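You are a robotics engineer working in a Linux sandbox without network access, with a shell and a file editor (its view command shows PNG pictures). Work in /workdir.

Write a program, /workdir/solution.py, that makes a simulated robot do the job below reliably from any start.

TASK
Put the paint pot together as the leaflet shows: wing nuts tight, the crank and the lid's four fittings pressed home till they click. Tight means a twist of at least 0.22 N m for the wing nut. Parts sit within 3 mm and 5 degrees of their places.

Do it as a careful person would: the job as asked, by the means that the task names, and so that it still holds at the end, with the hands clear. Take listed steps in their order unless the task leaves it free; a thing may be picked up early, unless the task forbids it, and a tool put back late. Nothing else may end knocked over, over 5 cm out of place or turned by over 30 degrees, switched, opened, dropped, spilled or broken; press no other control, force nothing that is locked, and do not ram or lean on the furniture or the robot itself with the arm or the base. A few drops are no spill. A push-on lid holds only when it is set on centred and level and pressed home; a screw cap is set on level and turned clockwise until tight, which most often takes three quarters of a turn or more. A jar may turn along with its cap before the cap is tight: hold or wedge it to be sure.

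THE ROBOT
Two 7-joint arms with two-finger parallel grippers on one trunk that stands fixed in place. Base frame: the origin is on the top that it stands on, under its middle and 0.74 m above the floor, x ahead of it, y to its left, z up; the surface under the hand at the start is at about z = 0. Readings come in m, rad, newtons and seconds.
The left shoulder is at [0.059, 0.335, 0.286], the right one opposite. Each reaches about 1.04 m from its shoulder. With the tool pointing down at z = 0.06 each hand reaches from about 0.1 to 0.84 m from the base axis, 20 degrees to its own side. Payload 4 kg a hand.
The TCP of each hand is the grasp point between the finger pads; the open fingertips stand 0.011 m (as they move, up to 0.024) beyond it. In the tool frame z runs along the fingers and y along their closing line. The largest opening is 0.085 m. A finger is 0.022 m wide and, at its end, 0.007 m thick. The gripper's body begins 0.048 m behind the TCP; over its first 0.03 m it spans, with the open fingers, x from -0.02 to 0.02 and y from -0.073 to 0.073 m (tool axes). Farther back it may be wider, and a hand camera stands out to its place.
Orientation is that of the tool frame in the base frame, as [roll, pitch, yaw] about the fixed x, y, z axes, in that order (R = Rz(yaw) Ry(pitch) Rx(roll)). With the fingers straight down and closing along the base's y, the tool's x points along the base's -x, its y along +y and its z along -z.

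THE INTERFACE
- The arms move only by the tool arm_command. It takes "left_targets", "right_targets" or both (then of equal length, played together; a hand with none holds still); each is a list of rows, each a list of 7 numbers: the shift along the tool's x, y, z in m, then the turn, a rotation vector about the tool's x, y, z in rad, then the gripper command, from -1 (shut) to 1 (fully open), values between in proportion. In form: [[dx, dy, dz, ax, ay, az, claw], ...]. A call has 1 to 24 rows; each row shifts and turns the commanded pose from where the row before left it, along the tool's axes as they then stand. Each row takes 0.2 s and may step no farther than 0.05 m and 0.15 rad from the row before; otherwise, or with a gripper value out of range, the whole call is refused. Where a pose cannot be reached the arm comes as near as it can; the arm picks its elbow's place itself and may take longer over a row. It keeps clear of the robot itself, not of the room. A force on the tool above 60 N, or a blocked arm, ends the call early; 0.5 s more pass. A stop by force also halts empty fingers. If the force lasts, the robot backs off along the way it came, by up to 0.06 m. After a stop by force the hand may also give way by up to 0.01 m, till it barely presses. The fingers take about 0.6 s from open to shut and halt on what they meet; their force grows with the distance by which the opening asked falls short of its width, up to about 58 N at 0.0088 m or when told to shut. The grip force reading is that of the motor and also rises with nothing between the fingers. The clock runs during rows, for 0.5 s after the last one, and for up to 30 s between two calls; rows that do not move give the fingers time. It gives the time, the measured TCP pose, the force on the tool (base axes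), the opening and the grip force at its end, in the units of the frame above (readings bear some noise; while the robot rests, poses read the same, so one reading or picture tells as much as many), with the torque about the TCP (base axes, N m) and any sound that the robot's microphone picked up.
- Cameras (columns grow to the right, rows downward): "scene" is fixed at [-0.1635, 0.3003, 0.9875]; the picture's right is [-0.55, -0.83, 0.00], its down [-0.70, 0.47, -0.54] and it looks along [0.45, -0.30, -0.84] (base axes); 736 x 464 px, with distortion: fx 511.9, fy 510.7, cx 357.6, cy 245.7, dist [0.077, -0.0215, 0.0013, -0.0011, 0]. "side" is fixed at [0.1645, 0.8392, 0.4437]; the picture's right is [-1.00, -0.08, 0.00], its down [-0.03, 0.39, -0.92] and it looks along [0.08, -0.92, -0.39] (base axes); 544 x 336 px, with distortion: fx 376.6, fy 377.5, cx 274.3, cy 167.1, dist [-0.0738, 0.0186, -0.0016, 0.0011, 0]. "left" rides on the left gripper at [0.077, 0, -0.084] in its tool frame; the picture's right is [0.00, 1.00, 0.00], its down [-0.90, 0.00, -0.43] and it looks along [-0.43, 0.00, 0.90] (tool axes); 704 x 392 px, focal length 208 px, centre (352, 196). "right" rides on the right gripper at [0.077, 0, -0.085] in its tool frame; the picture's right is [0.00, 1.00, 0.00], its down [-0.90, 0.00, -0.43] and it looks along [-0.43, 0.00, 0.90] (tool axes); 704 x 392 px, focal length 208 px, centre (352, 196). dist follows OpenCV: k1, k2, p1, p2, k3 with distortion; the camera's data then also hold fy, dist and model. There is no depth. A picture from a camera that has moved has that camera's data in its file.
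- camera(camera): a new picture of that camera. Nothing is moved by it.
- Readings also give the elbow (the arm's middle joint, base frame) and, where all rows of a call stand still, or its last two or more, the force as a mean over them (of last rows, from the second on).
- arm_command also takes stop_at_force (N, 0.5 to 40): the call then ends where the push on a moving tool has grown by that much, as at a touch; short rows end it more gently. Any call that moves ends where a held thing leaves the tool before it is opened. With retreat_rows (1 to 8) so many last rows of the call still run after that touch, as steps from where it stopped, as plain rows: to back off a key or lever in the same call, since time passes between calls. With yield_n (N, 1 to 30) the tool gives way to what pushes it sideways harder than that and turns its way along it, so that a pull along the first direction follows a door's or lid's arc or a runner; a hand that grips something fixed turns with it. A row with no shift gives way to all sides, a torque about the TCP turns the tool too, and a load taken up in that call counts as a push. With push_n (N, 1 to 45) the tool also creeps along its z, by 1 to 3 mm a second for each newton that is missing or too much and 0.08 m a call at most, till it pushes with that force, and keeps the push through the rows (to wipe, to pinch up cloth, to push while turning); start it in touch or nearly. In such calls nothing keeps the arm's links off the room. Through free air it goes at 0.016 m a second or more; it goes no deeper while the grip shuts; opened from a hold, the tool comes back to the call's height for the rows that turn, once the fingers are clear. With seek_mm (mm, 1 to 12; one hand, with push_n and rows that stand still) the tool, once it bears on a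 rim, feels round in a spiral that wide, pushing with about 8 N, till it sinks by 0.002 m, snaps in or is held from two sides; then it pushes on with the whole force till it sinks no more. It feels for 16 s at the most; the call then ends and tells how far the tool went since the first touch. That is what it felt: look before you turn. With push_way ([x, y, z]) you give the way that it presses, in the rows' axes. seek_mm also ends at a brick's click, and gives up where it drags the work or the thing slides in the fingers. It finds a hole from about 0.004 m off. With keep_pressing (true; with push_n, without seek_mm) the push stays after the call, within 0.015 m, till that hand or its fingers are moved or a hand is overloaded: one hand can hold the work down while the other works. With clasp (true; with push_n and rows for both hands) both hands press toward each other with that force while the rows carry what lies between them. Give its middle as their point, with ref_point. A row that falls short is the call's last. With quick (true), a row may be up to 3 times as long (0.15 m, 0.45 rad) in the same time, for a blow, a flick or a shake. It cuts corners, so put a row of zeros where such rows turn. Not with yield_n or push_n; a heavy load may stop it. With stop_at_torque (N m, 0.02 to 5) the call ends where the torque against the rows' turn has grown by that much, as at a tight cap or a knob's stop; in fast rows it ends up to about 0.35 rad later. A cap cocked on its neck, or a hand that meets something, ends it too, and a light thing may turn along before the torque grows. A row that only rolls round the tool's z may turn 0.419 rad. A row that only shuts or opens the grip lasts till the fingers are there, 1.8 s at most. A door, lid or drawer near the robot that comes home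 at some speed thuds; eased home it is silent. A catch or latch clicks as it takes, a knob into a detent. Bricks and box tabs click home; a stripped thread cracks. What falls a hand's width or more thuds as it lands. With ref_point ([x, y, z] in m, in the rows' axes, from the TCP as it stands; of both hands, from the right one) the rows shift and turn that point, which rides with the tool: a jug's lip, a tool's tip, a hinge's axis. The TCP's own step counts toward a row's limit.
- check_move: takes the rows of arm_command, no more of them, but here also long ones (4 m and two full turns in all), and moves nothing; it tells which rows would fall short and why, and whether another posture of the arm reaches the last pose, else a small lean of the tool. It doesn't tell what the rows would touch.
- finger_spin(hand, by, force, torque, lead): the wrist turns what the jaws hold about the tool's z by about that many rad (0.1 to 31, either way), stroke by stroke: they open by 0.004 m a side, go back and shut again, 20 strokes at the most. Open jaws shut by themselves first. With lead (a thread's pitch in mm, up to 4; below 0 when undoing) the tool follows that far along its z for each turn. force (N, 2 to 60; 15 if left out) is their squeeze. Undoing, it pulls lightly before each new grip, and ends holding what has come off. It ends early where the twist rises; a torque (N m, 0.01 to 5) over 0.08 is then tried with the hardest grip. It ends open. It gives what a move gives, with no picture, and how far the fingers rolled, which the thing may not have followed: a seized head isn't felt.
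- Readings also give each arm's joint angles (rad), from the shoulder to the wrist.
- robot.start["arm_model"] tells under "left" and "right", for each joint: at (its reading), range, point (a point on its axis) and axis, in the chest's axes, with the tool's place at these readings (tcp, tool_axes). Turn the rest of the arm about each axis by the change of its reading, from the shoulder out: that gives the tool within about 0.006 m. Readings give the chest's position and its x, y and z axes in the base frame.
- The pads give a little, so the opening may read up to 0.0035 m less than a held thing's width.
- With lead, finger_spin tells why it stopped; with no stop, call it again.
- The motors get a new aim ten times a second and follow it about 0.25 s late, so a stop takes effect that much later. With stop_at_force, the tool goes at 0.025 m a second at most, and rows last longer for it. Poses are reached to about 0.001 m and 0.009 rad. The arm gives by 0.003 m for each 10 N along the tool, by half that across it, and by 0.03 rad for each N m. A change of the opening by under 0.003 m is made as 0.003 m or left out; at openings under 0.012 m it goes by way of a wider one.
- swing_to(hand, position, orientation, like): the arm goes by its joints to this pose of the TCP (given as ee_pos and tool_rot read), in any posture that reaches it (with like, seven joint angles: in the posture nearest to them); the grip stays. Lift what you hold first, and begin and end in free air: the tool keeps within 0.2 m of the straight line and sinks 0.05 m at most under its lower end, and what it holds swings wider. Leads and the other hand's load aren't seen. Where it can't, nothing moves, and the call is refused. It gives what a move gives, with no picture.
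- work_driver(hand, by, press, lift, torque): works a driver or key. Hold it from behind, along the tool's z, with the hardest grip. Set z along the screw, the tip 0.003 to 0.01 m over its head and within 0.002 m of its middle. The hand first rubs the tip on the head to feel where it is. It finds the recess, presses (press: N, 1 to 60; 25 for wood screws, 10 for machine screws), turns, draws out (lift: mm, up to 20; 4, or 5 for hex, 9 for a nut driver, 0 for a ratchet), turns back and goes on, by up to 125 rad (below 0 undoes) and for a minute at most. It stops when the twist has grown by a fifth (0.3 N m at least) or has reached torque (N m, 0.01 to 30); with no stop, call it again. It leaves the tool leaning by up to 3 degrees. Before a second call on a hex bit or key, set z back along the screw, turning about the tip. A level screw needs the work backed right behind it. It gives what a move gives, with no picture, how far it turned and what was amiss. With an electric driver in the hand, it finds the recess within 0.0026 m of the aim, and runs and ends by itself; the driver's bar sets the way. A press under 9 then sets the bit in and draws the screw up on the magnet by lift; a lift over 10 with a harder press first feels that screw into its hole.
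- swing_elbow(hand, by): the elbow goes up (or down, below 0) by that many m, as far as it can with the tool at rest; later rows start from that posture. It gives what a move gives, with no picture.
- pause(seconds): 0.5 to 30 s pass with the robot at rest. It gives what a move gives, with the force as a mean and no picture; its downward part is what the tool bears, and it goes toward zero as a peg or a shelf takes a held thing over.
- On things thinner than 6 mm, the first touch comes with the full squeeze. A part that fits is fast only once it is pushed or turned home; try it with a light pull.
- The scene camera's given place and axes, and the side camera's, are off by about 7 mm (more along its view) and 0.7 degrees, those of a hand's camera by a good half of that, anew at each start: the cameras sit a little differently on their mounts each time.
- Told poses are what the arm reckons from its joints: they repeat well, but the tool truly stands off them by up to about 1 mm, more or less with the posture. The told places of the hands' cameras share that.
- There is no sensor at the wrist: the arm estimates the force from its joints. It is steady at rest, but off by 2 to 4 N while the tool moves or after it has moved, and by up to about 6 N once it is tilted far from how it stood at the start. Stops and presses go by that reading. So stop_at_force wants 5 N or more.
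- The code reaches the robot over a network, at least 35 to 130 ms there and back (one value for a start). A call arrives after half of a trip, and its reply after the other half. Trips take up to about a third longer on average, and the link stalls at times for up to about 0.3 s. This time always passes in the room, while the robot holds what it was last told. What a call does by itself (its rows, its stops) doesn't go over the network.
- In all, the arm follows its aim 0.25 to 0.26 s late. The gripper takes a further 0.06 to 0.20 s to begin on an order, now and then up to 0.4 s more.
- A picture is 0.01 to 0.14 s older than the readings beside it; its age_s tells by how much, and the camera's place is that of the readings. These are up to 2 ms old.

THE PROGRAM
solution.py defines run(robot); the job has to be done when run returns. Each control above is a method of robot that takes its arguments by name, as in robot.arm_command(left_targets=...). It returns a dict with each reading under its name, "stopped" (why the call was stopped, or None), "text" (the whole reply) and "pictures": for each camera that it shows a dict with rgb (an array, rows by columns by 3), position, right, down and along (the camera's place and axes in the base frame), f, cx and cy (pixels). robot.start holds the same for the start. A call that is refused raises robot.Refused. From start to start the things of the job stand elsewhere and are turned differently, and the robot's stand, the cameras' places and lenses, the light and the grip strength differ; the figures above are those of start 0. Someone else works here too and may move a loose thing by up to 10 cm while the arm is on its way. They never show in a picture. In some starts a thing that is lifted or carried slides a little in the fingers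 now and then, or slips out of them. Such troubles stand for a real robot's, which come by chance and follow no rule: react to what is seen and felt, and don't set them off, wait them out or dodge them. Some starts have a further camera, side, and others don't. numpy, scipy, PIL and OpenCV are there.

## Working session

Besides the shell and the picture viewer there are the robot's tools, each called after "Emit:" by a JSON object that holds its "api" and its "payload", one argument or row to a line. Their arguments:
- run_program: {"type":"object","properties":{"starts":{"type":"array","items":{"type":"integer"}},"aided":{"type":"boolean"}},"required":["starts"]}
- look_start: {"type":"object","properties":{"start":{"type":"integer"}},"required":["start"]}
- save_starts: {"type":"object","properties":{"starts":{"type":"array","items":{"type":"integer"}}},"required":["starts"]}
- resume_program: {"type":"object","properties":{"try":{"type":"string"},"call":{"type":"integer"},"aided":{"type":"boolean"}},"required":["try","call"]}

Start 0 reads:
t: 0.0
left_ee_pos: [0.3865, 0.25, 0.34]
left_tool_rot: [3.14, 0.0, -3.14]
left_force: [0.0, 0.0, 0.0]
left_torque: [0.0, 0.0, 0.0]
left_finger_gap: 0.0853
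left_grasp_force: 0.0
left_joint angles: [-0.253, 0.089, -0.538, 1.674, 0.047, 1.391, 2.85]
left_elbow: [0.0923, 0.3451, 0.7049]
right_ee_pos: [0.3599, -0.1087, 0.3941]
right_tool_rot: [-3.141, 0.0, -3.141]
right_force: [0.0, 0.0, 0.0]
right_torque: [0.0, 0.0, 0.0]
right_finger_gap: 0.0853
right_grasp_force: 0.0
right_joint angles: [0.358, 0.155, -0.332, 1.419, 0.051, 1.576, 2.454]
right_elbow: [0.121, -0.3128, 0.7022]
chest position: [0.0, -0.0001, 0.2859]
chest axes: [[1.0, 0.0, 0.0], [0.0, 1.0, 0.0], [0.0, 0.0, 1.0]]
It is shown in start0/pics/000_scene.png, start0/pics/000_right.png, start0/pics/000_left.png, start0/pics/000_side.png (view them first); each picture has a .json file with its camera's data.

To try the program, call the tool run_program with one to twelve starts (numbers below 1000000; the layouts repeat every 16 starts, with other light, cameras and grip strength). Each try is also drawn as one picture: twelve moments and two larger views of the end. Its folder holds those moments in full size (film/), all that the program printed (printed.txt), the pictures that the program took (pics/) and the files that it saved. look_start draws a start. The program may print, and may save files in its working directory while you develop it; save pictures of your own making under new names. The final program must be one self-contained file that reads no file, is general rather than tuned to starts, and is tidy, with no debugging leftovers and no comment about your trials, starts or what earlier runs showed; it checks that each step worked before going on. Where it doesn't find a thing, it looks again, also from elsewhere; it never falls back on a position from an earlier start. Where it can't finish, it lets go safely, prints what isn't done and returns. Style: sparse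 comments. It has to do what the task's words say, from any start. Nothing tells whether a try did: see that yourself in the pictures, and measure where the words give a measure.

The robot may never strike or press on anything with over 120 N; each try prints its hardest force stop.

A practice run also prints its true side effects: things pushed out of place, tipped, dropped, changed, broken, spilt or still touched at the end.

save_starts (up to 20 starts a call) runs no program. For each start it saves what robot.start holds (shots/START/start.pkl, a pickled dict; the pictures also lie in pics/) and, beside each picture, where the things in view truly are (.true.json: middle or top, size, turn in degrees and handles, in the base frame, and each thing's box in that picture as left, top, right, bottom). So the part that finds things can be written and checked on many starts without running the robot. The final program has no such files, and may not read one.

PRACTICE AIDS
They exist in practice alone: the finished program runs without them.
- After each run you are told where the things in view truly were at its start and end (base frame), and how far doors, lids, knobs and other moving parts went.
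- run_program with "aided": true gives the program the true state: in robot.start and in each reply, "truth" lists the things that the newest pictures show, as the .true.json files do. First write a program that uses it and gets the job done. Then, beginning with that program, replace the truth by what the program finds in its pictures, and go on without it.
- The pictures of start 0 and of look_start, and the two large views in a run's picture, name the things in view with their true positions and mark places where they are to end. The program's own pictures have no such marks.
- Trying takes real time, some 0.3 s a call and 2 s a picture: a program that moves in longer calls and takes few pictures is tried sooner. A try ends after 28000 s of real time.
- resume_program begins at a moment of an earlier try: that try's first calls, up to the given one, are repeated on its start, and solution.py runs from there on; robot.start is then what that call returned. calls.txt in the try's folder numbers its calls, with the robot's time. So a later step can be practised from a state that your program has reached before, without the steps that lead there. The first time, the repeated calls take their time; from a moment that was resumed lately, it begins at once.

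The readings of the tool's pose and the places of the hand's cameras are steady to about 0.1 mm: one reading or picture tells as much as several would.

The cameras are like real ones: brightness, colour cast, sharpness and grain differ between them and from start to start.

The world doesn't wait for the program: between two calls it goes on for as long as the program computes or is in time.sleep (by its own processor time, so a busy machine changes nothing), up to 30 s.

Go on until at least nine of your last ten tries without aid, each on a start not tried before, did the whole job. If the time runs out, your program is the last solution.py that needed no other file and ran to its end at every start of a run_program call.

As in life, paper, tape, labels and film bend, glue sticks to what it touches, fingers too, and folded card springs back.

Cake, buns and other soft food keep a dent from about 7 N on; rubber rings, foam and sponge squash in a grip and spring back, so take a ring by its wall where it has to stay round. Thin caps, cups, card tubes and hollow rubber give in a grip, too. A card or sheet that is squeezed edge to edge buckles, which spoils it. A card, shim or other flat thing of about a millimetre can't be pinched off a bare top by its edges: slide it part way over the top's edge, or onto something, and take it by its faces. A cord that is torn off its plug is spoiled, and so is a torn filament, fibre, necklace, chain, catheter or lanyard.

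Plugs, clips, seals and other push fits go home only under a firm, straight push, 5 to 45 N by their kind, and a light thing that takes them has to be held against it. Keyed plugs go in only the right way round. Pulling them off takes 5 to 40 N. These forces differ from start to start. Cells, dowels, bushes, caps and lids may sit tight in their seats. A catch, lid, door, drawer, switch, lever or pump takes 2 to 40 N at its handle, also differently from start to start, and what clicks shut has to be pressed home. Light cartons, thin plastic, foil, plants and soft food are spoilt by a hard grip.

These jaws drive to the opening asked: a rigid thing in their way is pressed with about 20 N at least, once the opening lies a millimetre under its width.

```bash
cd /workdir; ls -laR . | head -50; for f in start0/pics/*.json; do echo $f; cat $f; echo; done; nproc; free -g; python3 -c "import cv2, numpy, scipy; print(cv2.__version__, numpy.__version__, scipy.__version__)"
```

```text
.:
total 16
drwxr-xr-x  4 agent agent 4096 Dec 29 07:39 .
drwxr-xr-x 22 root  root  4096 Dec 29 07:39 ..
drwxr-xr-x  2 agent agent 4096 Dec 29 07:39 pics
drwxr-xr-x  3 agent agent 4096 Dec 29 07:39 start0

./pics:
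total 8
drwxr-xr-x 2 agent agent 4096 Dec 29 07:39 .
drwxr-xr-x 4 agent agent 4096 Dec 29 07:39 ..

./start0:
total 12
drwxr-xr-x 3 agent agent 4096 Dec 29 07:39 .
drwxr-xr-x 4 agent agent 4096 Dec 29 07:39 ..
drwxr-xr-x 2 agent agent 4096 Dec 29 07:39 pics

./start0/pics:
total 1520
drwxr-xr-x 2 agent agent   4096 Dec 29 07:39 .
drwxr-xr-x 3 agent agent   4096 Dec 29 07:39 ..
-rw-r--r-- 1 agent agent    195 Jan  1  1970 000_left.json
-rw-r--r-- 1 agent agent 372454 Jan  1  1970 000_left.png
-rw-r--r-- 1 agent agent    198 Jan  1  1970 000_right.json
-rw-r--r-- 1 agent agent 367663 Jan  1  1970 000_right.png
-rw-r--r-- 1 agent agent    278 Jan  1  1970 000_scene.json
-rw-r--r-- 1 agent agent 520896 Jan  1  1970 000_scene.png
-rw-r--r-- 1 agent agent    278 Jan  1  1970 000_side.json
-rw-r--r-- 1 agent agent 263264 Jan  1  1970 000_side.png
start0/pics/000_left.json
{"position": [0.3092, 0.2499, 0.4252], "right": [-0.0022, 1.0, 0.0006], "down": [0.9027, 0.0018, 0.4304], "along": [0.4304, 0.0015, -0.9027], "f": 207.6, "cx": 352.0, "cy": 196.0, "age_s": 0.091}
start0/pics/000_right.json
{"position": [0.2836, -0.1082, 0.4786], "right": [-0.0007, 1.0, -0.0008], "down": [0.9026, 0.0009, 0.4303], "along": [0.4303, -0.0003, -0.9026], "f": 207.6, "cx": 352.0, "cy": 196.0, "age_s": 0.113}
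start0/pics/000_scene.json
{"position": [-0.1635, 0.3003, 0.9875], "right": [-0.5539, -0.8326, 0.0], "down": [-0.7001, 0.4657, -0.5412], "along": [0.4506, -0.2998, -0.8409], "f": 511.9, "cx": 357.6, "cy": 245.7, "fy": 510.7, "dist": [0.077, -0.0215, 0.0013, -0.0011, 0], "model": "radial", "age_s": 0.098}
start0/pics/000_side.json
{"position": [0.1645, 0.8392, 0.4437], "right": [-0.9965, -0.0831, 0.0], "down": [-0.0327, 0.3919, -0.9194], "along": [0.0764, -0.9162, -0.3933], "f": 376.6, "cx": 274.3, "cy": 167.1, "fy": 377.5, "dist": [-0.0738, 0.0186, -0.0016, 0.0011, 0], "model": "radial", "age_s": 0.112}
2
               total        used        free      shared  buff/cache   available
Mem:               3           0           3           0           0           3
Swap:              0           0           0
4.12.0 2.3.5 1.16.1
```

View /workdir/start0/pics/000_scene.png

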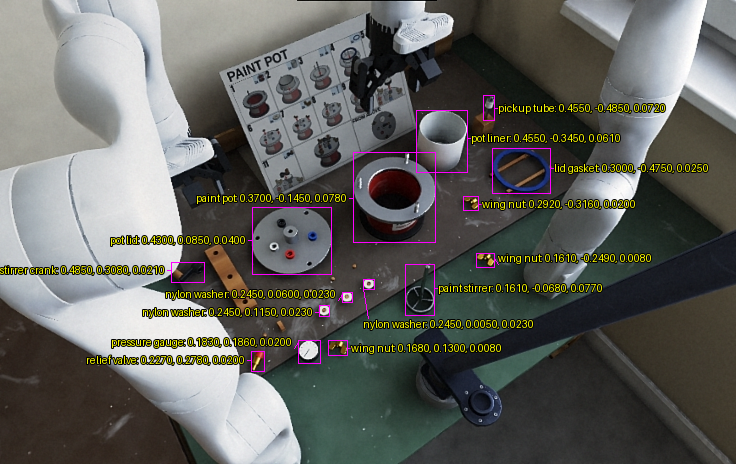

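View /workdir/start0/pics/000_right.png

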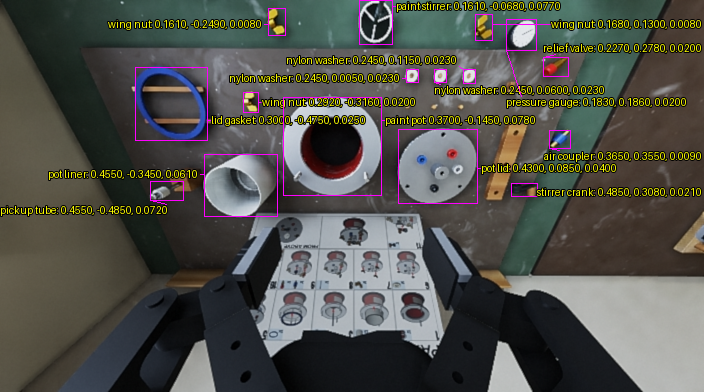

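View /workdir/start0/pics/000_left.png

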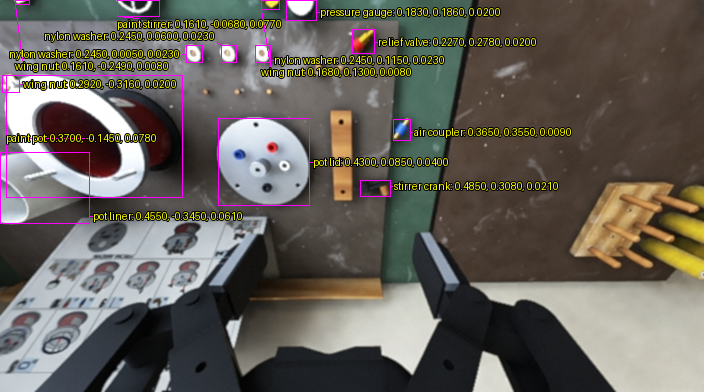

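View /workdir/start0/pics/000_side.png

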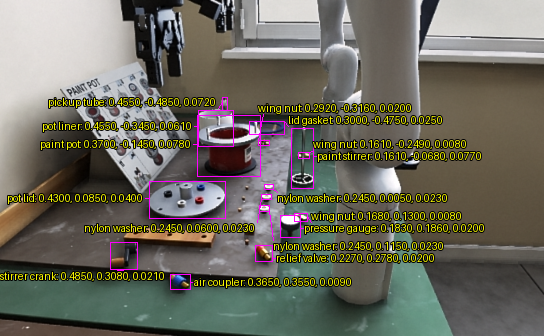

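Emit:
{"api": "save_starts", "payload": {
  "starts": [0,1,2,3,4,5,6,7,8,9,10,11,12,13,14,15]
}}

```text
shots/0: start.pkl, pics/000_scene.true.json, pics/000_right.true.json, pics/000_left.true.json, pics/000_side.true.json
shots/1: start.pkl, pics/000_scene.true.json, pics/000_right.true.json, pics/000_left.true.json, pics/000_side.true.json
shots/2: start.pkl, pics/000_scene.true.json, pics/000_right.true.json, pics/000_left.true.json, pics/000_side.true.json
shots/3: start.pkl, pics/000_scene.true.json, pics/000_right.true.json, pics/000_left.true.json, pics/000_side.true.json
shots/4: start.pkl, pics/000_scene.true.json, pics/000_right.true.json, pics/000_left.true.json, pics/000_side.true.json
shots/5: start.pkl, pics/000_scene.true.json, pics/000_right.true.json, pics/000_left.true.json, pics/000_side.true.json
shots/6: start.pkl, pics/000_scene.true.json, pics/000_right.true.json, pics/000_left.true.json, pics/000_side.true.json
shots/7: start.pkl, pics/000_scene.true.json, pics/000_right.true.json, pics/000_left.true.json, pics/000_side.true.json
shots/8: start.pkl, pics/000_scene.true.json, pics/000_right.true.json, pics/000_left.true.json, pics/000_side.true.json
shots/9: start.pkl, pics/000_scene.true.json, pics/000_right.true.json, pics/000_left.true.json, pics/000_side.true.json
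shots/10: start.pkl, pics/000_scene.true.json, pics/000_right.true.json, pics/000_left.true.json, pics/000_side.true.json
shots/11: start.pkl, pics/000_scene.true.json, pics/000_right.true.json, pics/000_left.true.json, pics/000_side.true.json
shots/12: start.pkl, pics/000_scene.true.json, pics/000_right.true.json, pics/000_left.true.json, pics/000_side.true.json
shots/13: start.pkl, pics/000_scene.true.json, pics/000_right.true.json, pics/000_left.true.json, pics/000_side.true.json
shots/14: start.pkl, pics/000_scene.true.json, pics/000_right.true.json, pics/000_left.true.json, pics/000_side.true.json
shots/15: start.pkl, pics/000_scene.true.json, pics/000_right.true.json, pics/000_left.true.json, pics/000_side.true.json
```

```bash
cd /workdir; ls -la shots/0 shots/0/pics; cat shots/0/pics/000_scene.true.json; echo; python3 -c "
import pickle
d=pickle.load(open('shots/0/start.pkl','rb'))
for k,v in d.items():
    if k=='pictures':
        for c,p in v.items(): print(c,{a:(b.shape if a=='rgb' else b) for a,b in p.items()})
    else: print(k,v)
"
```

```text
shots/0:
total 3172
drwxr-xr-x  3 agent agent    4096 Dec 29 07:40 .
drwxr-xr-x 18 agent agent    4096 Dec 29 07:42 ..
drwxr-xr-x  2 agent agent    4096 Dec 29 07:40 pics
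-rw-r--r--  1 agent agent 3233876 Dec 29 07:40 start.pkl

shots/0/pics:
total 1488
drwxr-xr-x 2 agent agent   4096 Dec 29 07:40 .
drwxr-xr-x 3 agent agent   4096 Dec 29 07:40 ..
-rw-r--r-- 1 agent agent    195 Jan  1  1970 000_left.json
-rw-r--r-- 1 agent agent 356937 Jan  1  1970 000_left.png
-rw-r--r-- 1 agent agent   2683 Jan  1  1970 000_left.true.json
-rw-r--r-- 1 agent agent    198 Jan  1  1970 000_right.json
-rw-r--r-- 1 agent agent 353946 Jan  1  1970 000_right.png
-rw-r--r-- 1 agent agent   2755 Jan  1  1970 000_right.true.json
-rw-r--r-- 1 agent agent    278 Jan  1  1970 000_scene.json
-rw-r--r-- 1 agent agent 514765 Jan  1  1970 000_scene.png
-rw-r--r-- 1 agent agent   2746 Jan  1  1970 000_scene.true.json
-rw-r--r-- 1 agent agent    278 Jan  1  1970 000_side.json
-rw-r--r-- 1 agent agent 245824 Jan  1  1970 000_side.png
-rw-r--r-- 1 agent agent   2775 Jan  1  1970 000_side.true.json
{"time_s": 0.0, "things": [{"name": "pot liner", "centre": [0.455, -0.345, 0.061], "size": [0.11, 0.11, 0.097], "yaw": -90.0, "tilt": 0, "foot_top_z": [0.012, 0.109], "box": [416, 110, 467, 172]}, {"name": "paint stirrer", "centre": [0.161, -0.068, 0.077], "size": [0.06, 0.058, 0.154], "yaw": -130.0, "tilt": 0, "foot_top_z": [0.0, 0.154], "box": [405, 264, 434, 315]}, {"name": "lid gasket", "centre": [0.3, -0.475, 0.025], "size": [0.134, 0.134, 0.006], "yaw": -90.0, "tilt": 0, "foot_top_z": [0.022, 0.028], "box": [492, 148, 550, 193]}, {"name": "pot lid", "centre": [0.43, 0.085, 0.04], "size": [0.176, 0.176, 0.036], "yaw": -90.0, "tilt": 0, "foot_top_z": [0.022, 0.058], "box": [252, 207, 331, 274]}, {"name": "nylon washer", "centre": [0.245, 0.005, 0.023], "size": [0.022, 0.021, 0.004], "yaw": -90.0, "tilt": 0, "foot_top_z": [0.021, 0.025], "box": [363, 279, 374, 289]}, {"name": "nylon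 washer", "centre": [0.245, 0.06, 0.023], "size": [0.022, 0.021, 0.004], "yaw": -90.0, "tilt": 0, "foot_top_z": [0.021, 0.025], "box": [342, 292, 352, 302]}, {"name": "nylon washer", "centre": [0.245, 0.115, 0.023], "size": [0.022, 0.021, 0.004], "yaw": -90.0, "tilt": 0, "foot_top_z": [0.021, 0.025], "box": [319, 305, 329, 316]}, {"name": "wing nut", "centre": [0.292, -0.316, 0.02], "size": [0.037, 0.016, 0.022], "yaw": -177.0, "tilt": 90, "foot_top_z": [0.012, 0.028], "box": [463, 196, 478, 210]}, {"name": "wing nut", "centre": [0.161, -0.249, 0.008], "size": [0.037, 0.016, 0.022], "yaw": -161.0, "tilt": 90, "foot_top_z": [0.0, 0.016], "box": [476, 253, 494, 267]}, {"name": "wing nut", "centre": [0.168, 0.13, 0.008], "size": [0.037, 0.016, 0.022], "yaw": -146.0, "tilt": 90, "foot_top_z": [0.0, 0.016], "box": [328, 340, 347, 355]}, {"name": "pressure gauge", "centre": [0.183, 0.186, 0.02], "size": [0.04, 0.04, 0.04], "yaw": -109.0, "tilt": 0, "foot_top_z": [0.0, 0.04], "box": [298, 340, 320, 363]}, {"name": "relief valve", "centre": [0.227, 0.278, 0.02], "size": [0.017, 0.017, 0.038], "yaw": 128.0, "tilt": 86, "foot_top_z": [0.01, 0.03], "box": [251, 351, 264, 371]}, {"name": "air coupler", "centre": [0.365, 0.355, 0.009], "size": [0.018, 0.018, 0.042], "yaw": 57.0, "tilt": 90, "foot_top_z": [-0.004, 0.021]}, {"name": "pickup tube", "centre": [0.455, -0.485, 0.072], "size": [0.018, 0.018, 0.12], "yaw": -90.0, "tilt": 0, "foot_top_z": [0.012, 0.132], "box": [483, 95, 494, 120]}, {"name": "stirrer crank", "centre": [0.485, 0.308, 0.021], "size": [0.054, 0.02, 0.043], "yaw": 110.0, "tilt": 90, "foot_top_z": [0.01, 0.033], "box": [171, 262, 204, 282]}, {"name": "paint pot", "centre": [0.37, -0.145, 0.078], "size": [0.176, 0.176, 0.132], "yaw": -90.0, "tilt": 0, "foot_top_z":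 [0.012, 0.144], "box": [353, 152, 435, 242]}]}
stopped None
text t: 0.0
left_ee_pos: [0.3865, 0.25, 0.34]
left_tool_rot: [3.14, 0.0, -3.14]
left_force: [0.0, 0.0, 0.0]
left_torque: [0.0, 0.0, 0.0]
left_finger_gap: 0.0853
left_grasp_force: 0.0
left_joint angles: [-0.253, 0.089, -0.538, 1.674, 0.047, 1.391, 2.85]
left_elbow: [0.0923, 0.3451, 0.7049]
right_ee_pos: [0.3599, -0.1087, 0.3941]
right_tool_rot: [-3.141, 0.0, -3.141]
right_force: [0.0, 0.0, 0.0]
right_torque: [0.0, 0.0, 0.0]
right_finger_gap: 0.0853
right_grasp_force: 0.0
right_joint angles: [0.358, 0.155, -0.332, 1.419, 0.051, 1.576, 2.454]
right_elbow: [0.121, -0.3128, 0.7022]
chest position: [0.0, -0.0001, 0.2859]
chest axes: [[1.0, 0.0, 0.0], [0.0, 1.0, 0.0], [0.0, 0.0, 1.0]]
t 0.0
left_ee_pos [0.3865, 0.25, 0.34]
left_tool_rot [3.14, 0.0, -3.14]
left_force [0.0, 0.0, 0.0]
left_torque [0.0, 0.0, 0.0]
left_finger_gap 0.0853
left_grasp_force 0.0
left_joint angles [-0.253, 0.089, -0.538, 1.674, 0.047, 1.391, 2.85]
left_elbow [0.0923, 0.3451, 0.7049]
right_ee_pos [0.3599, -0.1087, 0.3941]
right_tool_rot [-3.141, 0.0, -3.141]
right_force [0.0, 0.0, 0.0]
right_torque [0.0, 0.0, 0.0]
right_finger_gap 0.0853
right_grasp_force 0.0
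right_joint angles [0.358, 0.155, -0.332, 1.419, 0.051, 1.576, 2.454]
right_elbow [0.121, -0.3128, 0.7022]
chest position [0.0, -0.0001, 0.2859]
chest axes [[1.0, 0.0, 0.0], [0.0, 1.0, 0.0], [0.0, 0.0, 1.0]]
scene {'position': array([-0.1635,  0.3003,  0.9875]), 'right': array([-0.5539, -0.8326,  0.    ]), 'down': array([-0.7001,  0.4657, -0.5412]), 'along': array([ 0.4506, -0.2998, -0.8409]), 'f': 511.9, 'cx': 357.6, 'cy': 245.7, 'fy': 510.7, 'dist': array([ 0.077 , -0.0215,  0.0013, -0.0011,  0.    ]), 'model': 'radial', 'age_s': 0.098, 'rgb': (464, 736, 3)}
right {'position': array([ 0.2836, -0.1082,  0.4786]), 'right': array([-7.e-04,  1.e+00, -8.e-04]), 'down': array([9.026e-01, 9.000e-04, 4.303e-01]), 'along': array([ 4.303e-01, -3.000e-04, -9.026e-01]), 'f': 207.6, 'cx': 352.0, 'cy': 196.0, 'age_s': 0.113, 'rgb': (392, 704, 3)}
left {'position': array([0.3092, 0.2499, 0.4252]), 'right': array([-2.2e-03,  1.0e+00,  6.0e-04]), 'down': array([0.9027, 0.0018, 0.4304]), 'along': array([ 0.4304,  0.0015, -0.9027]), 'f': 207.6, 'cx': 352.0, 'cy': 196.0, 'age_s': 0.091, 'rgb': (392, 704, 3)}
side {'position': array([0.1645, 0.8392, 0.4437]), 'right': array([-0.9965, -0.0831,  0.    ]), 'down': array([-0.0327,  0.3919, -0.9194]), 'along': array([ 0.0764, -0.9162, -0.3933]), 'f': 376.6, 'cx': 274.3, 'cy': 167.1, 'fy': 377.5, 'dist': array([-0.0738,  0.0186, -0.0016,  0.0011,  0.    ]), 'model': 'radial', 'age_s': 0.112, 'rgb': (336, 544, 3)}
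arm_model {'left': {'at': [-0.25377, 0.08936, -0.53791, 1.67342, 0.04782, 1.39138, 2.8496], 'range': [[-3.05433, 3.05433], [-2.19911, 2.19911], [-3.05433, 3.05433], [0.03491, 2.53073], [-3.05433, 3.05433], [-2.04204, 2.04204], [-3.05433, 3.05433]], 'point': [[0.06, 0.33, -0.1283], [0.0587, 0.3352, 0.0], [0.0752, 0.3461, 0.2096], [0.0916, 0.3447, 0.4194], [0.2863, 0.2798, 0.3826], [0.3861, 0.2497, 0.3637], [0.3862, 0.2498, 0.1962]], 'axis': [[0.0, 0.0, -1.0], [-0.251, 0.968, 0.0], [0.0863, 0.0224, 0.996], [0.2783, 0.9594, -0.0457], [0.9427, -0.282, -0.1782], [0.2868, 0.958, 0.0014], [0.0007, 0.0012, -1.0]], 'slides': [False, False, False, False, False, False, False], 'tcp': [0.3863, 0.25, 0.0542], 'tool_axes': [[-1.0, -0.0011, -0.0007], [-0.0011, 1.0, 0.0012], [0.0007, 0.0012, -1.0]]}, 'right': {'at': [0.35832, 0.15533, -0.33231, 1.41895, 0.05061, 1.57516, 2.45463], 'range': [[-3.05433, 3.05433], [-2.19911, 2.19911], [-3.05433, 3.05433], [0.03491, 2.53073], [-3.05433, 3.05433], [-2.04204, 2.04204], [-3.05433, 3.05433]], 'point': [[0.06, -0.33, -0.1283], [0.0619, -0.335, 0.0], [0.0946, -0.3296, 0.2079], [0.1211, -0.3132, 0.416], [0.2782, -0.1762, 0.4174], [0.36, -0.1089, 0.4179], [0.36, -0.1088, 0.2504]], 'axis': [[0.0, 0.0, 1.0], [-0.3507, 0.9365, 0.0], [-0.145, -0.0543, -0.9879], [-0.6333, 0.7723, 0.0505], [-0.7734, -0.6339, -0.0047], [-0.6339, 0.7734, -0.0002], [-0.0004, 0.0, 1.0]], 'slides': [False, False, False, False, False, False, False], 'tcp': [0.36, -0.1088, 0.1084], 'tool_axes': [[-1.0, 0.0004, -0.0003], [0.0004, 1.0, 0.0], [0.0004, 0.0, -1.0]]}}
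```

```bash
cd /workdir; mkdir -p tmp; cat > tools.py <<'E'
import cv2, numpy as np, pickle, json, glob, os
def load(s): return pickle.load(open(f'/workdir/shots/{s}/start.pkl','rb'))
def truth(s):
    out={}
    for f in sorted(glob.glob(f'/workdir/shots/{s}/pics/*.true.json')):
        for t in json.load(open(f))['things']:
            out[(t['name'],tuple(t['centre']))]=t
    return list(out.values())
def mosaic(ims,cols):
    h=max(i.shape[0] for i in ims); w=max(i.shape[1] for i in ims)
    rows=(len(ims)+cols-1)//cols
    M=np.zeros((rows*h,cols*w,3),np.uint8)
    for k,i in enumerate(ims):
        M[k//cols*h:k//cols*h+i.shape[0],k%cols*w:k%cols*w+i.shape[1]]=i
    return M
E
python3 -c "
from tools import *
for g in range(4):
    ims=[cv2.imread(f'shots/{s}/pics/000_scene.png') for s in range(g*4,g*4+4)]
    cv2.imwrite(f'tmp/m{g}.png',mosaic(ims,2))
im=cv2.imread('shots/0/pics/000_scene.png')
cv2.imwrite('tmp/a.png',cv2.resize(im[0:400,150:580],None,fx=3,fy=3,interpolation=cv2.INTER_CUBIC))
for s in range(16):
    print('start',s)
    for t in sorted(truth(s),key=lambda t:t['name']): print('  ',t['name'],t['centre'],t['size'],t['yaw'],t['tilt'],t['foot_top_z'], {k:v for k,v in t.items() if k not in ('name','centre','size','yaw','tilt','foot_top_z','box')} or '')
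" | head -150
```

```text
start 0
   air coupler [0.365, 0.355, 0.009] [0.018, 0.018, 0.042] 57.0 90 [-0.004, 0.021] 
   lid gasket [0.3, -0.475, 0.025] [0.134, 0.134, 0.006] -90.0 0 [0.022, 0.028] 
   nylon washer [0.245, 0.005, 0.023] [0.022, 0.021, 0.004] -90.0 0 [0.021, 0.025] 
   nylon washer [0.245, 0.06, 0.023] [0.022, 0.021, 0.004] -90.0 0 [0.021, 0.025] 
   nylon washer [0.245, 0.115, 0.023] [0.022, 0.021, 0.004] -90.0 0 [0.021, 0.025] 
   paint pot [0.37, -0.145, 0.078] [0.176, 0.176, 0.132] -90.0 0 [0.012, 0.144] 
   paint stirrer [0.161, -0.068, 0.077] [0.06, 0.058, 0.154] -130.0 0 [0.0, 0.154] 
   pickup tube [0.455, -0.485, 0.072] [0.018, 0.018, 0.12] -90.0 0 [0.012, 0.132] 
   pot lid [0.43, 0.085, 0.04] [0.176, 0.176, 0.036] -90.0 0 [0.022, 0.058] 
   pot liner [0.455, -0.345, 0.061] [0.11, 0.11, 0.097] -90.0 0 [0.012, 0.109] 
   pressure gauge [0.183, 0.186, 0.02] [0.04, 0.04, 0.04] -109.0 0 [0.0, 0.04] 
   relief valve [0.227, 0.278, 0.02] [0.017, 0.017, 0.038] 128.0 86 [0.01, 0.03] 
   stirrer crank [0.485, 0.308, 0.021] [0.054, 0.02, 0.043] 110.0 90 [0.01, 0.033] 
   wing nut [0.292, -0.316, 0.02] [0.037, 0.016, 0.022] -177.0 90 [0.012, 0.028] 
   wing nut [0.161, -0.249, 0.008] [0.037, 0.016, 0.022] -161.0 90 [0.0, 0.016] 
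   wing nut [0.168, 0.13, 0.008] [0.037, 0.016, 0.022] -146.0 90 [0.0, 0.016] 
start 1
   air coupler [0.327, 0.29, 0.021] [0.018, 0.018, 0.042] 150.0 90 [0.012, 0.03] 
   lid gasket [0.3, -0.475, 0.025] [0.134, 0.134, 0.006] -90.0 0 [0.022, 0.028] 
   nylon washer [0.245, 0.005, 0.023] [0.022, 0.021, 0.004] -90.0 0 [0.021, 0.025] 
   nylon washer [0.245, 0.06, 0.023] [0.022, 0.021, 0.004] -90.0 0 [0.021, 0.025] 
   nylon washer [0.245, 0.115, 0.023] [0.022, 0.021, 0.004] -90.0 0 [0.021, 0.025] 
   paint pot [0.37, -0.145, 0.078] [0.176, 0.176, 0.132] -90.0 0 [0.012, 0.144] 
   paint stirrer [0.495, -0.576, 0.089] [0.06, 0.058, 0.154] 143.0 0 [0.012, 0.166] 
   pickup tube [0.455, -0.485, 0.072] [0.018, 0.018, 0.12] -90.0 0 [0.012, 0.132] 
   pot lid [0.43, 0.085, 0.04] [0.176, 0.176, 0.036] -90.0 0 [0.022, 0.058] 
   pot liner [0.472, -0.363, 0.061] [0.11, 0.11, 0.097] 71.0 0 [0.012, 0.109] 
   pressure gauge [0.423, 0.301, 0.032] [0.04, 0.04, 0.04] -148.0 0 [0.012, 0.052] 
   relief valve [0.425, 0.202, 0.02] [0.017, 0.017, 0.038] -45.0 86 [0.01, 0.03] 
   stirrer crank [0.294, 0.239, 0.021] [0.054, 0.02, 0.043] 103.0 90 [0.01, 0.033] 
   wing nut [0.232, -0.181, 0.02] [0.037, 0.016, 0.022] -147.0 90 [0.012, 0.028] 
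   wing nut [0.231, 0.299, 0.02] [0.037, 0.016, 0.022] -67.0 90 [0.012, 0.028] 
   wing nut [0.183, 0.187, 0.008] [0.037, 0.016, 0.022] -56.0 90 [0.0, 0.016] 
start 2
   air coupler [0.281, 0.083, 0.021] [0.018, 0.018, 0.042] 135.0 90 [0.012, 0.03] 
   lid gasket [0.3, -0.375, 0.025] [0.134, 0.134, 0.006] -90.0 0 [0.022, 0.028] 
   nylon washer [0.245, 0.105, 0.023] [0.022, 0.021, 0.004] -90.0 0 [0.021, 0.025] 
   nylon washer [0.245, 0.16, 0.023] [0.022, 0.021, 0.004] -90.0 0 [0.021, 0.025] 
   nylon washer [0.245, 0.215, 0.023] [0.022, 0.021, 0.004] -90.0 0 [0.021, 0.025] 
   paint pot [0.37, -0.045, 0.078] [0.176, 0.176, 0.132] -90.0 0 [0.012, 0.144] 
   paint stirrer [0.232, -0.175, 0.089] [0.06, 0.058, 0.154] -78.0 0 [0.012, 0.166] 
   pickup tube [0.455, -0.385, 0.072] [0.018, 0.018, 0.12] -90.0 0 [0.012, 0.132] 
   pot lid [0.43, 0.185, 0.04] [0.176, 0.176, 0.036] -90.0 0 [0.022, 0.058] 
   pot liner [0.4, -0.223, 0.061] [0.11, 0.11, 0.097] -173.0 0 [0.012, 0.109] 
   pressure gauge [0.245, 0.416, 0.032] [0.04, 0.04, 0.04] 112.0 0 [0.012, 0.052] 
   relief valve [0.492, 0.408, 0.02] [0.017, 0.017, 0.038] 12.0 86 [0.01, 0.03] 
   stirrer crank [0.208, 0.262, 0.019] [0.054, 0.02, 0.043] 35.0 89 [0.008, 0.031] 
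   wing nut [0.17, -0.073, 0.008] [0.037, 0.016, 0.022] 102.0 90 [0.0, 0.016] 
   wing nut [0.236, -0.06, 0.02] [0.037, 0.016, 0.022] -168.0 90 [0.012, 0.028] 
   wing nut [0.266, 0.258, 0.02] [0.037, 0.016, 0.022] -92.0 90 [0.012, 0.028] 
start 3
   air coupler [0.41, 0.298, 0.021] [0.018, 0.018, 0.042] -168.0 90 [0.012, 0.03] 
   lid gasket [0.25, -0.475, 0.025] [0.134, 0.134, 0.006] -90.0 0 [0.022, 0.028] 
   nylon washer [0.195, 0.005, 0.023] [0.022, 0.021, 0.004] -90.0 0 [0.021, 0.025] 
   nylon washer [0.195, 0.06, 0.023] [0.022, 0.021, 0.004] -90.0 0 [0.021, 0.025] 
   nylon washer [0.195, 0.115, 0.023] [0.022, 0.021, 0.004] -90.0 0 [0.021, 0.025] 
   paint pot [0.32, -0.145, 0.078] [0.176, 0.176, 0.132] -90.0 0 [0.012, 0.144] 
   paint stirrer [0.161, -0.118, 0.089] [0.06, 0.058, 0.154] 73.0 0 [0.012, 0.166] 
   pickup tube [0.405, -0.485, 0.072] [0.018, 0.018, 0.12] -90.0 0 [0.012, 0.132] 
   pot lid [0.38, 0.085, 0.04] [0.176, 0.176, 0.036] -90.0 0 [0.022, 0.058] 
   pot liner [0.351, -0.322, 0.061] [0.11, 0.11, 0.097] -5.0 0 [0.012, 0.109] 
   pressure gauge [0.195, 0.246, 0.032] [0.04, 0.04, 0.04] -66.0 0 [0.012, 0.052] 
   relief valve [0.266, 0.024, 0.02] [0.017, 0.017, 0.038] -114.0 86 [0.01, 0.03] 
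   stirrer crank [0.449, 0.21, 0.021] [0.054, 0.02, 0.043] -149.0 90 [0.01, 0.033] 
   wing nut [0.133, -0.227, 0.007] [0.037, 0.016, 0.022] -121.0 115 [-0.005, 0.019] 
   wing nut [0.295, 0.316, 0.02] [0.037, 0.016, 0.022] -19.0 90 [0.012, 0.028] 
   wing nut [0.11, -0.039, 0.008] [0.037, 0.016, 0.022] -29.0 90 [0.0, 0.016] 
start 4
   air coupler [0.202, 0.177, 0.021] [0.018, 0.018, 0.042] -166.0 90 [0.01, 0.031] 
   lid gasket [0.3, -0.475, 0.025] [0.134, 0.134, 0.006] -90.0 0 [0.022, 0.028] 
   nylon washer [0.245, 0.005, 0.023] [0.022, 0.021, 0.004] -90.0 0 [0.021, 0.025] 
   nylon washer [0.245, 0.06, 0.023] [0.022, 0.021, 0.004] -90.0 0 [0.021, 0.025] 
   nylon washer [0.245, 0.115, 0.023] [0.022, 0.021, 0.004] -90.0 0 [0.021, 0.025] 
   paint pot [0.37, -0.145, 0.078] [0.176, 0.176, 0.132] -90.0 0 [0.012, 0.144] 
   paint stirrer [0.161, -0.027, 0.077] [0.06, 0.058, 0.154] -67.0 0 [0.0, 0.154] 
   pickup tube [0.455, -0.485, 0.072] [0.018, 0.018, 0.12] -90.0 0 [0.012, 0.132] 
   pot lid [0.43, 0.085, 0.04] [0.176, 0.176, 0.036] -90.0 0 [0.022, 0.058] 
   pot liner [0.455, -0.345, 0.061] [0.11, 0.11, 0.097] -90.0 0 [0.012, 0.109] 
   pressure gauge [0.232, 0.229, 0.032] [0.04, 0.04, 0.04] 146.0 0 [0.012, 0.052] 
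   relief valve [0.503, 0.288, 0.02] [0.017, 0.017, 0.038] -115.0 86 [0.009, 0.031] 
   stirrer crank [0.292, 0.316, 0.021] [0.054, 0.02, 0.043] -118.0 90 [0.01, 0.033] 
   wing nut [0.399, 0.284, 0.02] [0.037, 0.016, 0.022] -8.0 90 [0.007, 0.033] 
   wing nut [0.191, 0.056, 0.01] [0.037, 0.016, 0.022] -176.0 92 [-0.005, 0.026] 
   wing nut [0.243, -0.199, 0.02] [0.037, 0.016, 0.022] -31.0 90 [0.007, 0.033] 
start 5
   air coupler [0.268, 0.267, 0.021] [0.018, 0.018, 0.042] 79.0 90 [0.012, 0.03] 
   leaflet [0.602, -0.145, 0.145] [0.42, 0.193, 0.265] -90.0 0 [0.012, 0.277] 
   lid gasket [0.25, -0.475, 0.025] [0.134, 0.134, 0.006] -90.0 0 [0.022, 0.028] 
   nylon washer [0.195, 0.005, 0.023] [0.022, 0.021, 0.004] -90.0 0 [0.021, 0.025] 
   nylon washer [0.195, 0.06, 0.023] [0.022, 0.021, 0.004] -90.0 0 [0.021, 0.025] 
   nylon washer [0.195, 0.115, 0.023] [0.022, 0.021, 0.004] -90.0 0 [0.021, 0.025] 
   paint stirrer [0.226, -0.348, 0.089] [0.06, 0.058, 0.154] -151.0 0 [0.012, 0.166] 
   pickup tube [0.405, -0.485, 0.072] [0.018, 0.018, 0.12] -90.0 0 [0.012, 0.132] 
   pot lid [0.38, 0.085, 0.04] [0.176, 0.176, 0.036] -90.0 0 [0.022, 0.058] 
   pot liner [0.405, -0.345, 0.061] [0.11, 0.11, 0.097] -90.0 0 [0.012, 0.109] 
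   pressure gauge [0.168, 0.24, 0.032] [0.04, 0.04, 0.04] 75.0 0 [0.012, 0.052] 
   relief valve [0.339, 0.324, 0.02] [0.017, 0.017, 0.038] -159.0 86 [0.01, 0.03] 
   stirrer crank [0.409, 0.318, 0.021] [0.054, 0.02, 0.043] -46.0 90 [0.01, 0.033] 
   wing nut [0.2, 0.155, 0.02] [0.037, 0.016, 0.022] -178.0 90 [0.012, 0.028] 
   wing nut [0.226, 0.316, 0.02] [0.037, 0.016, 0.022] -74.0 90 [0.012, 0.028] 
   wing nut [0.183, -0.137, 0.02] [0.037, 0.016, 0.022] 171.0 90 [0.012, 0.028] 
start 6
   air coupler [0.484, 0.379, 0.021] [0.018, 0.018, 0.042] 147.0 91 [0.01, 0.032] 
   lid gasket [0.3, -0.425, 0.025] [0.134, 0.134, 0.006] -90.0 0 [0.022, 0.028] 
   nylon washer [0.245, 0.055, 0.023] [0.022, 0.021, 0.004] -90.0 0 [0.021, 0.025] 
   nylon washer [0.245, 0.11, 0.023] [0.022, 0.021, 0.004] -90.0 0 [0.021, 0.025] 
   nylon washer [0.245, 0.165, 0.023] [0.022, 0.021, 0.004] -90.0 0 [0.021, 0.025] 
   paint pot [0.37, -0.095, 0.078] [0.176, 0.176, 0.132] -90.0 0 [0.012, 0.144] 
   paint stirrer [0.219, -0.094, 0.089] [0.06, 0.058, 0.154] 94.0 0 [0.012, 0.166] 
   pickup tube [0.455, -0.435, 0.072] [0.018, 0.018, 0.12] -90.0 0 [0.012, 0.132] 
   pot lid [0.43, 0.135, 0.04] [0.176, 0.176, 0.036] -90.0 0 [0.022, 0.058] 
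   pot liner [0.381, -0.266, 0.061] [0.11, 0.11, 0.097] 100.0 0 [0.012, 0.109] 
   pressure gauge [0.146, 0.108, 0.02] [0.04, 0.04, 0.04] 67.0 0 [0.0, 0.04] 
   relief valve [0.445, 0.261, 0.02] [0.017, 0.017, 0.038] 70.0 86 [0.009, 0.031] 
   stirrer crank [0.233, 0.228, 0.021] [0.054, 0.02, 0.043] -38.0 90 [0.01, 0.033] 
   wing nut [0.288, 0.351, 0.02] [0.037, 0.016, 0.022] 41.0 90 [0.007, 0.033] 
   wing nut [0.388, 0.333, 0.02] [0.037, 0.016, 0.022] 25.0 90 [0.007, 0.033] 
   wing nut [0.304, 0.285, 0.02] [0.037, 0.016, 0.022] -160.0 90 [0.007, 0.033] 
start 7
   air coupler [0.302, 0.238, 0.021] [0.018, 0.018, 0.042] -162.0 90 [0.012, 0.03] 
   lid gasket [0.3, -0.375, 0.025] [0.134, 0.134, 0.006] -90.0 0 [0.022, 0.028] 
   nylon washer [0.245, 0.105, 0.023] [0.022, 0.021, 0.004] -90.0 0 [0.021, 0.025] 
   nylon washer [0.245, 0.16, 0.023] [0.022, 0.021, 0.004] -90.0 0 [0.021, 0.025] 
   nylon washer [0.245, 0.215, 0.023] [0.022, 0.021, 0.004] -90.0 0 [0.021, 0.025] 
   paint pot [0.37, -0.045, 0.078] [0.176, 0.176, 0.132] -90.0 0 [0.012, 0.144] 
   paint stirrer [0.221, -0.075, 0.089] [0.06, 0.058, 0.154] -134.0 0 [0.012, 0.166] 
   pickup tube [0.455, -0.385, 0.072] [0.018, 0.018, 0.12] -90.0 0 [0.012, 0.132] 
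   pot lid [0.43, 0.185, 0.04] [0.176, 0.176, 0.036] -90.0 0 [0.022, 0.058] 
   pot liner [0.209, -0.2, 0.061] [0.11, 0.11, 0.097] 2.0 0 [0.012, 0.109] 
   pressure gauge [0.431, 0.432, 0.032] [0.04, 0.04, 0.04] 5.0 0 [0.012, 0.052] 
   relief valve [0.158, 0.292, 0.008] [0.017, 0.017, 0.038] 78.0 86 [-0.003, 0.019] 
   stirrer crank [0.155, 0.227, 0.009] [0.054, 0.02, 0.043] 142.0 90 [-0.002, 0.021] 
   wing nut [0.236, 0.369, 0.02] [0.037, 0.016, 0.022] 88.0 90 [0.012, 0.028] 
   wing nut [0.151, 0.036, 0.008] [0.037, 0.016, 0.022] 50.0 90 [0.0, 0.016] 
   wing nut [0.298, 0.145, 0.02] [0.037, 0.016, 0.022] -77.0 90 [0.007, 0.033] 
start 8
   air coupler [0.503, 0.355, 0.021] [0.018, 0.018, 0.042] -39.0 90 [0.012, 0.03] 
   lid gasket [0.3, -0.425, 0.025] [0.134, 0.134, 0.006] -90.0 0 [0.022, 0.028] 
   nylon washer [0.245, 0.055, 0.023] [0.022, 0.021, 0.004] -90.0 0 [0.021, 0.025] 
   nylon washer [0.245, 0.11, 0.023] [0.022, 0.021, 0.004] -90.0 0 [0.021, 0.025] 
   nylon washer [0.245, 0.165, 0.023] [0.022, 0.021, 0.004] -90.0 0 [0.021, 0.025] 
   paint pot [0.37, -0.095, 0.078] [0.176, 0.176, 0.132] -90.0 0 [0.012, 0.144] 
   paint stirrer [0.215, -0.301, 0.089] [0.06, 0.058, 0.154] -21.0 0 [0.012, 0.166] 
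   pickup tube [0.455, -0.435, 0.072] [0.018, 0.018, 0.12] -90.0 0 [0.012, 0.132] 
   pot lid [0.43, 0.135, 0.04] [0.176, 0.176, 0.036] -90.0 0 [0.022, 0.058] 
   pot liner [0.463, -0.256, 0.061] [0.11, 0.11, 0.097] -175.0 0 [0.012, 0.109] 
   pressure gauge [0.446, 0.365, 0.032] [0.04, 0.04, 0.04] 88.0 0 [0.012, 0.052] 
   relief valve [0.302, 0.034, 0.02] [0.017, 0.017, 0.038] 16.0 86 [0.01, 0.03] 
   stirrer crank [0.303, 0.228, 0.021] [0.054, 0.02, 0.043] 50.0 90 [0.01, 0.033] Exception ignored on flushing sys.stdout:
BrokenPipeError: [Errno 32] Broken pipe
```

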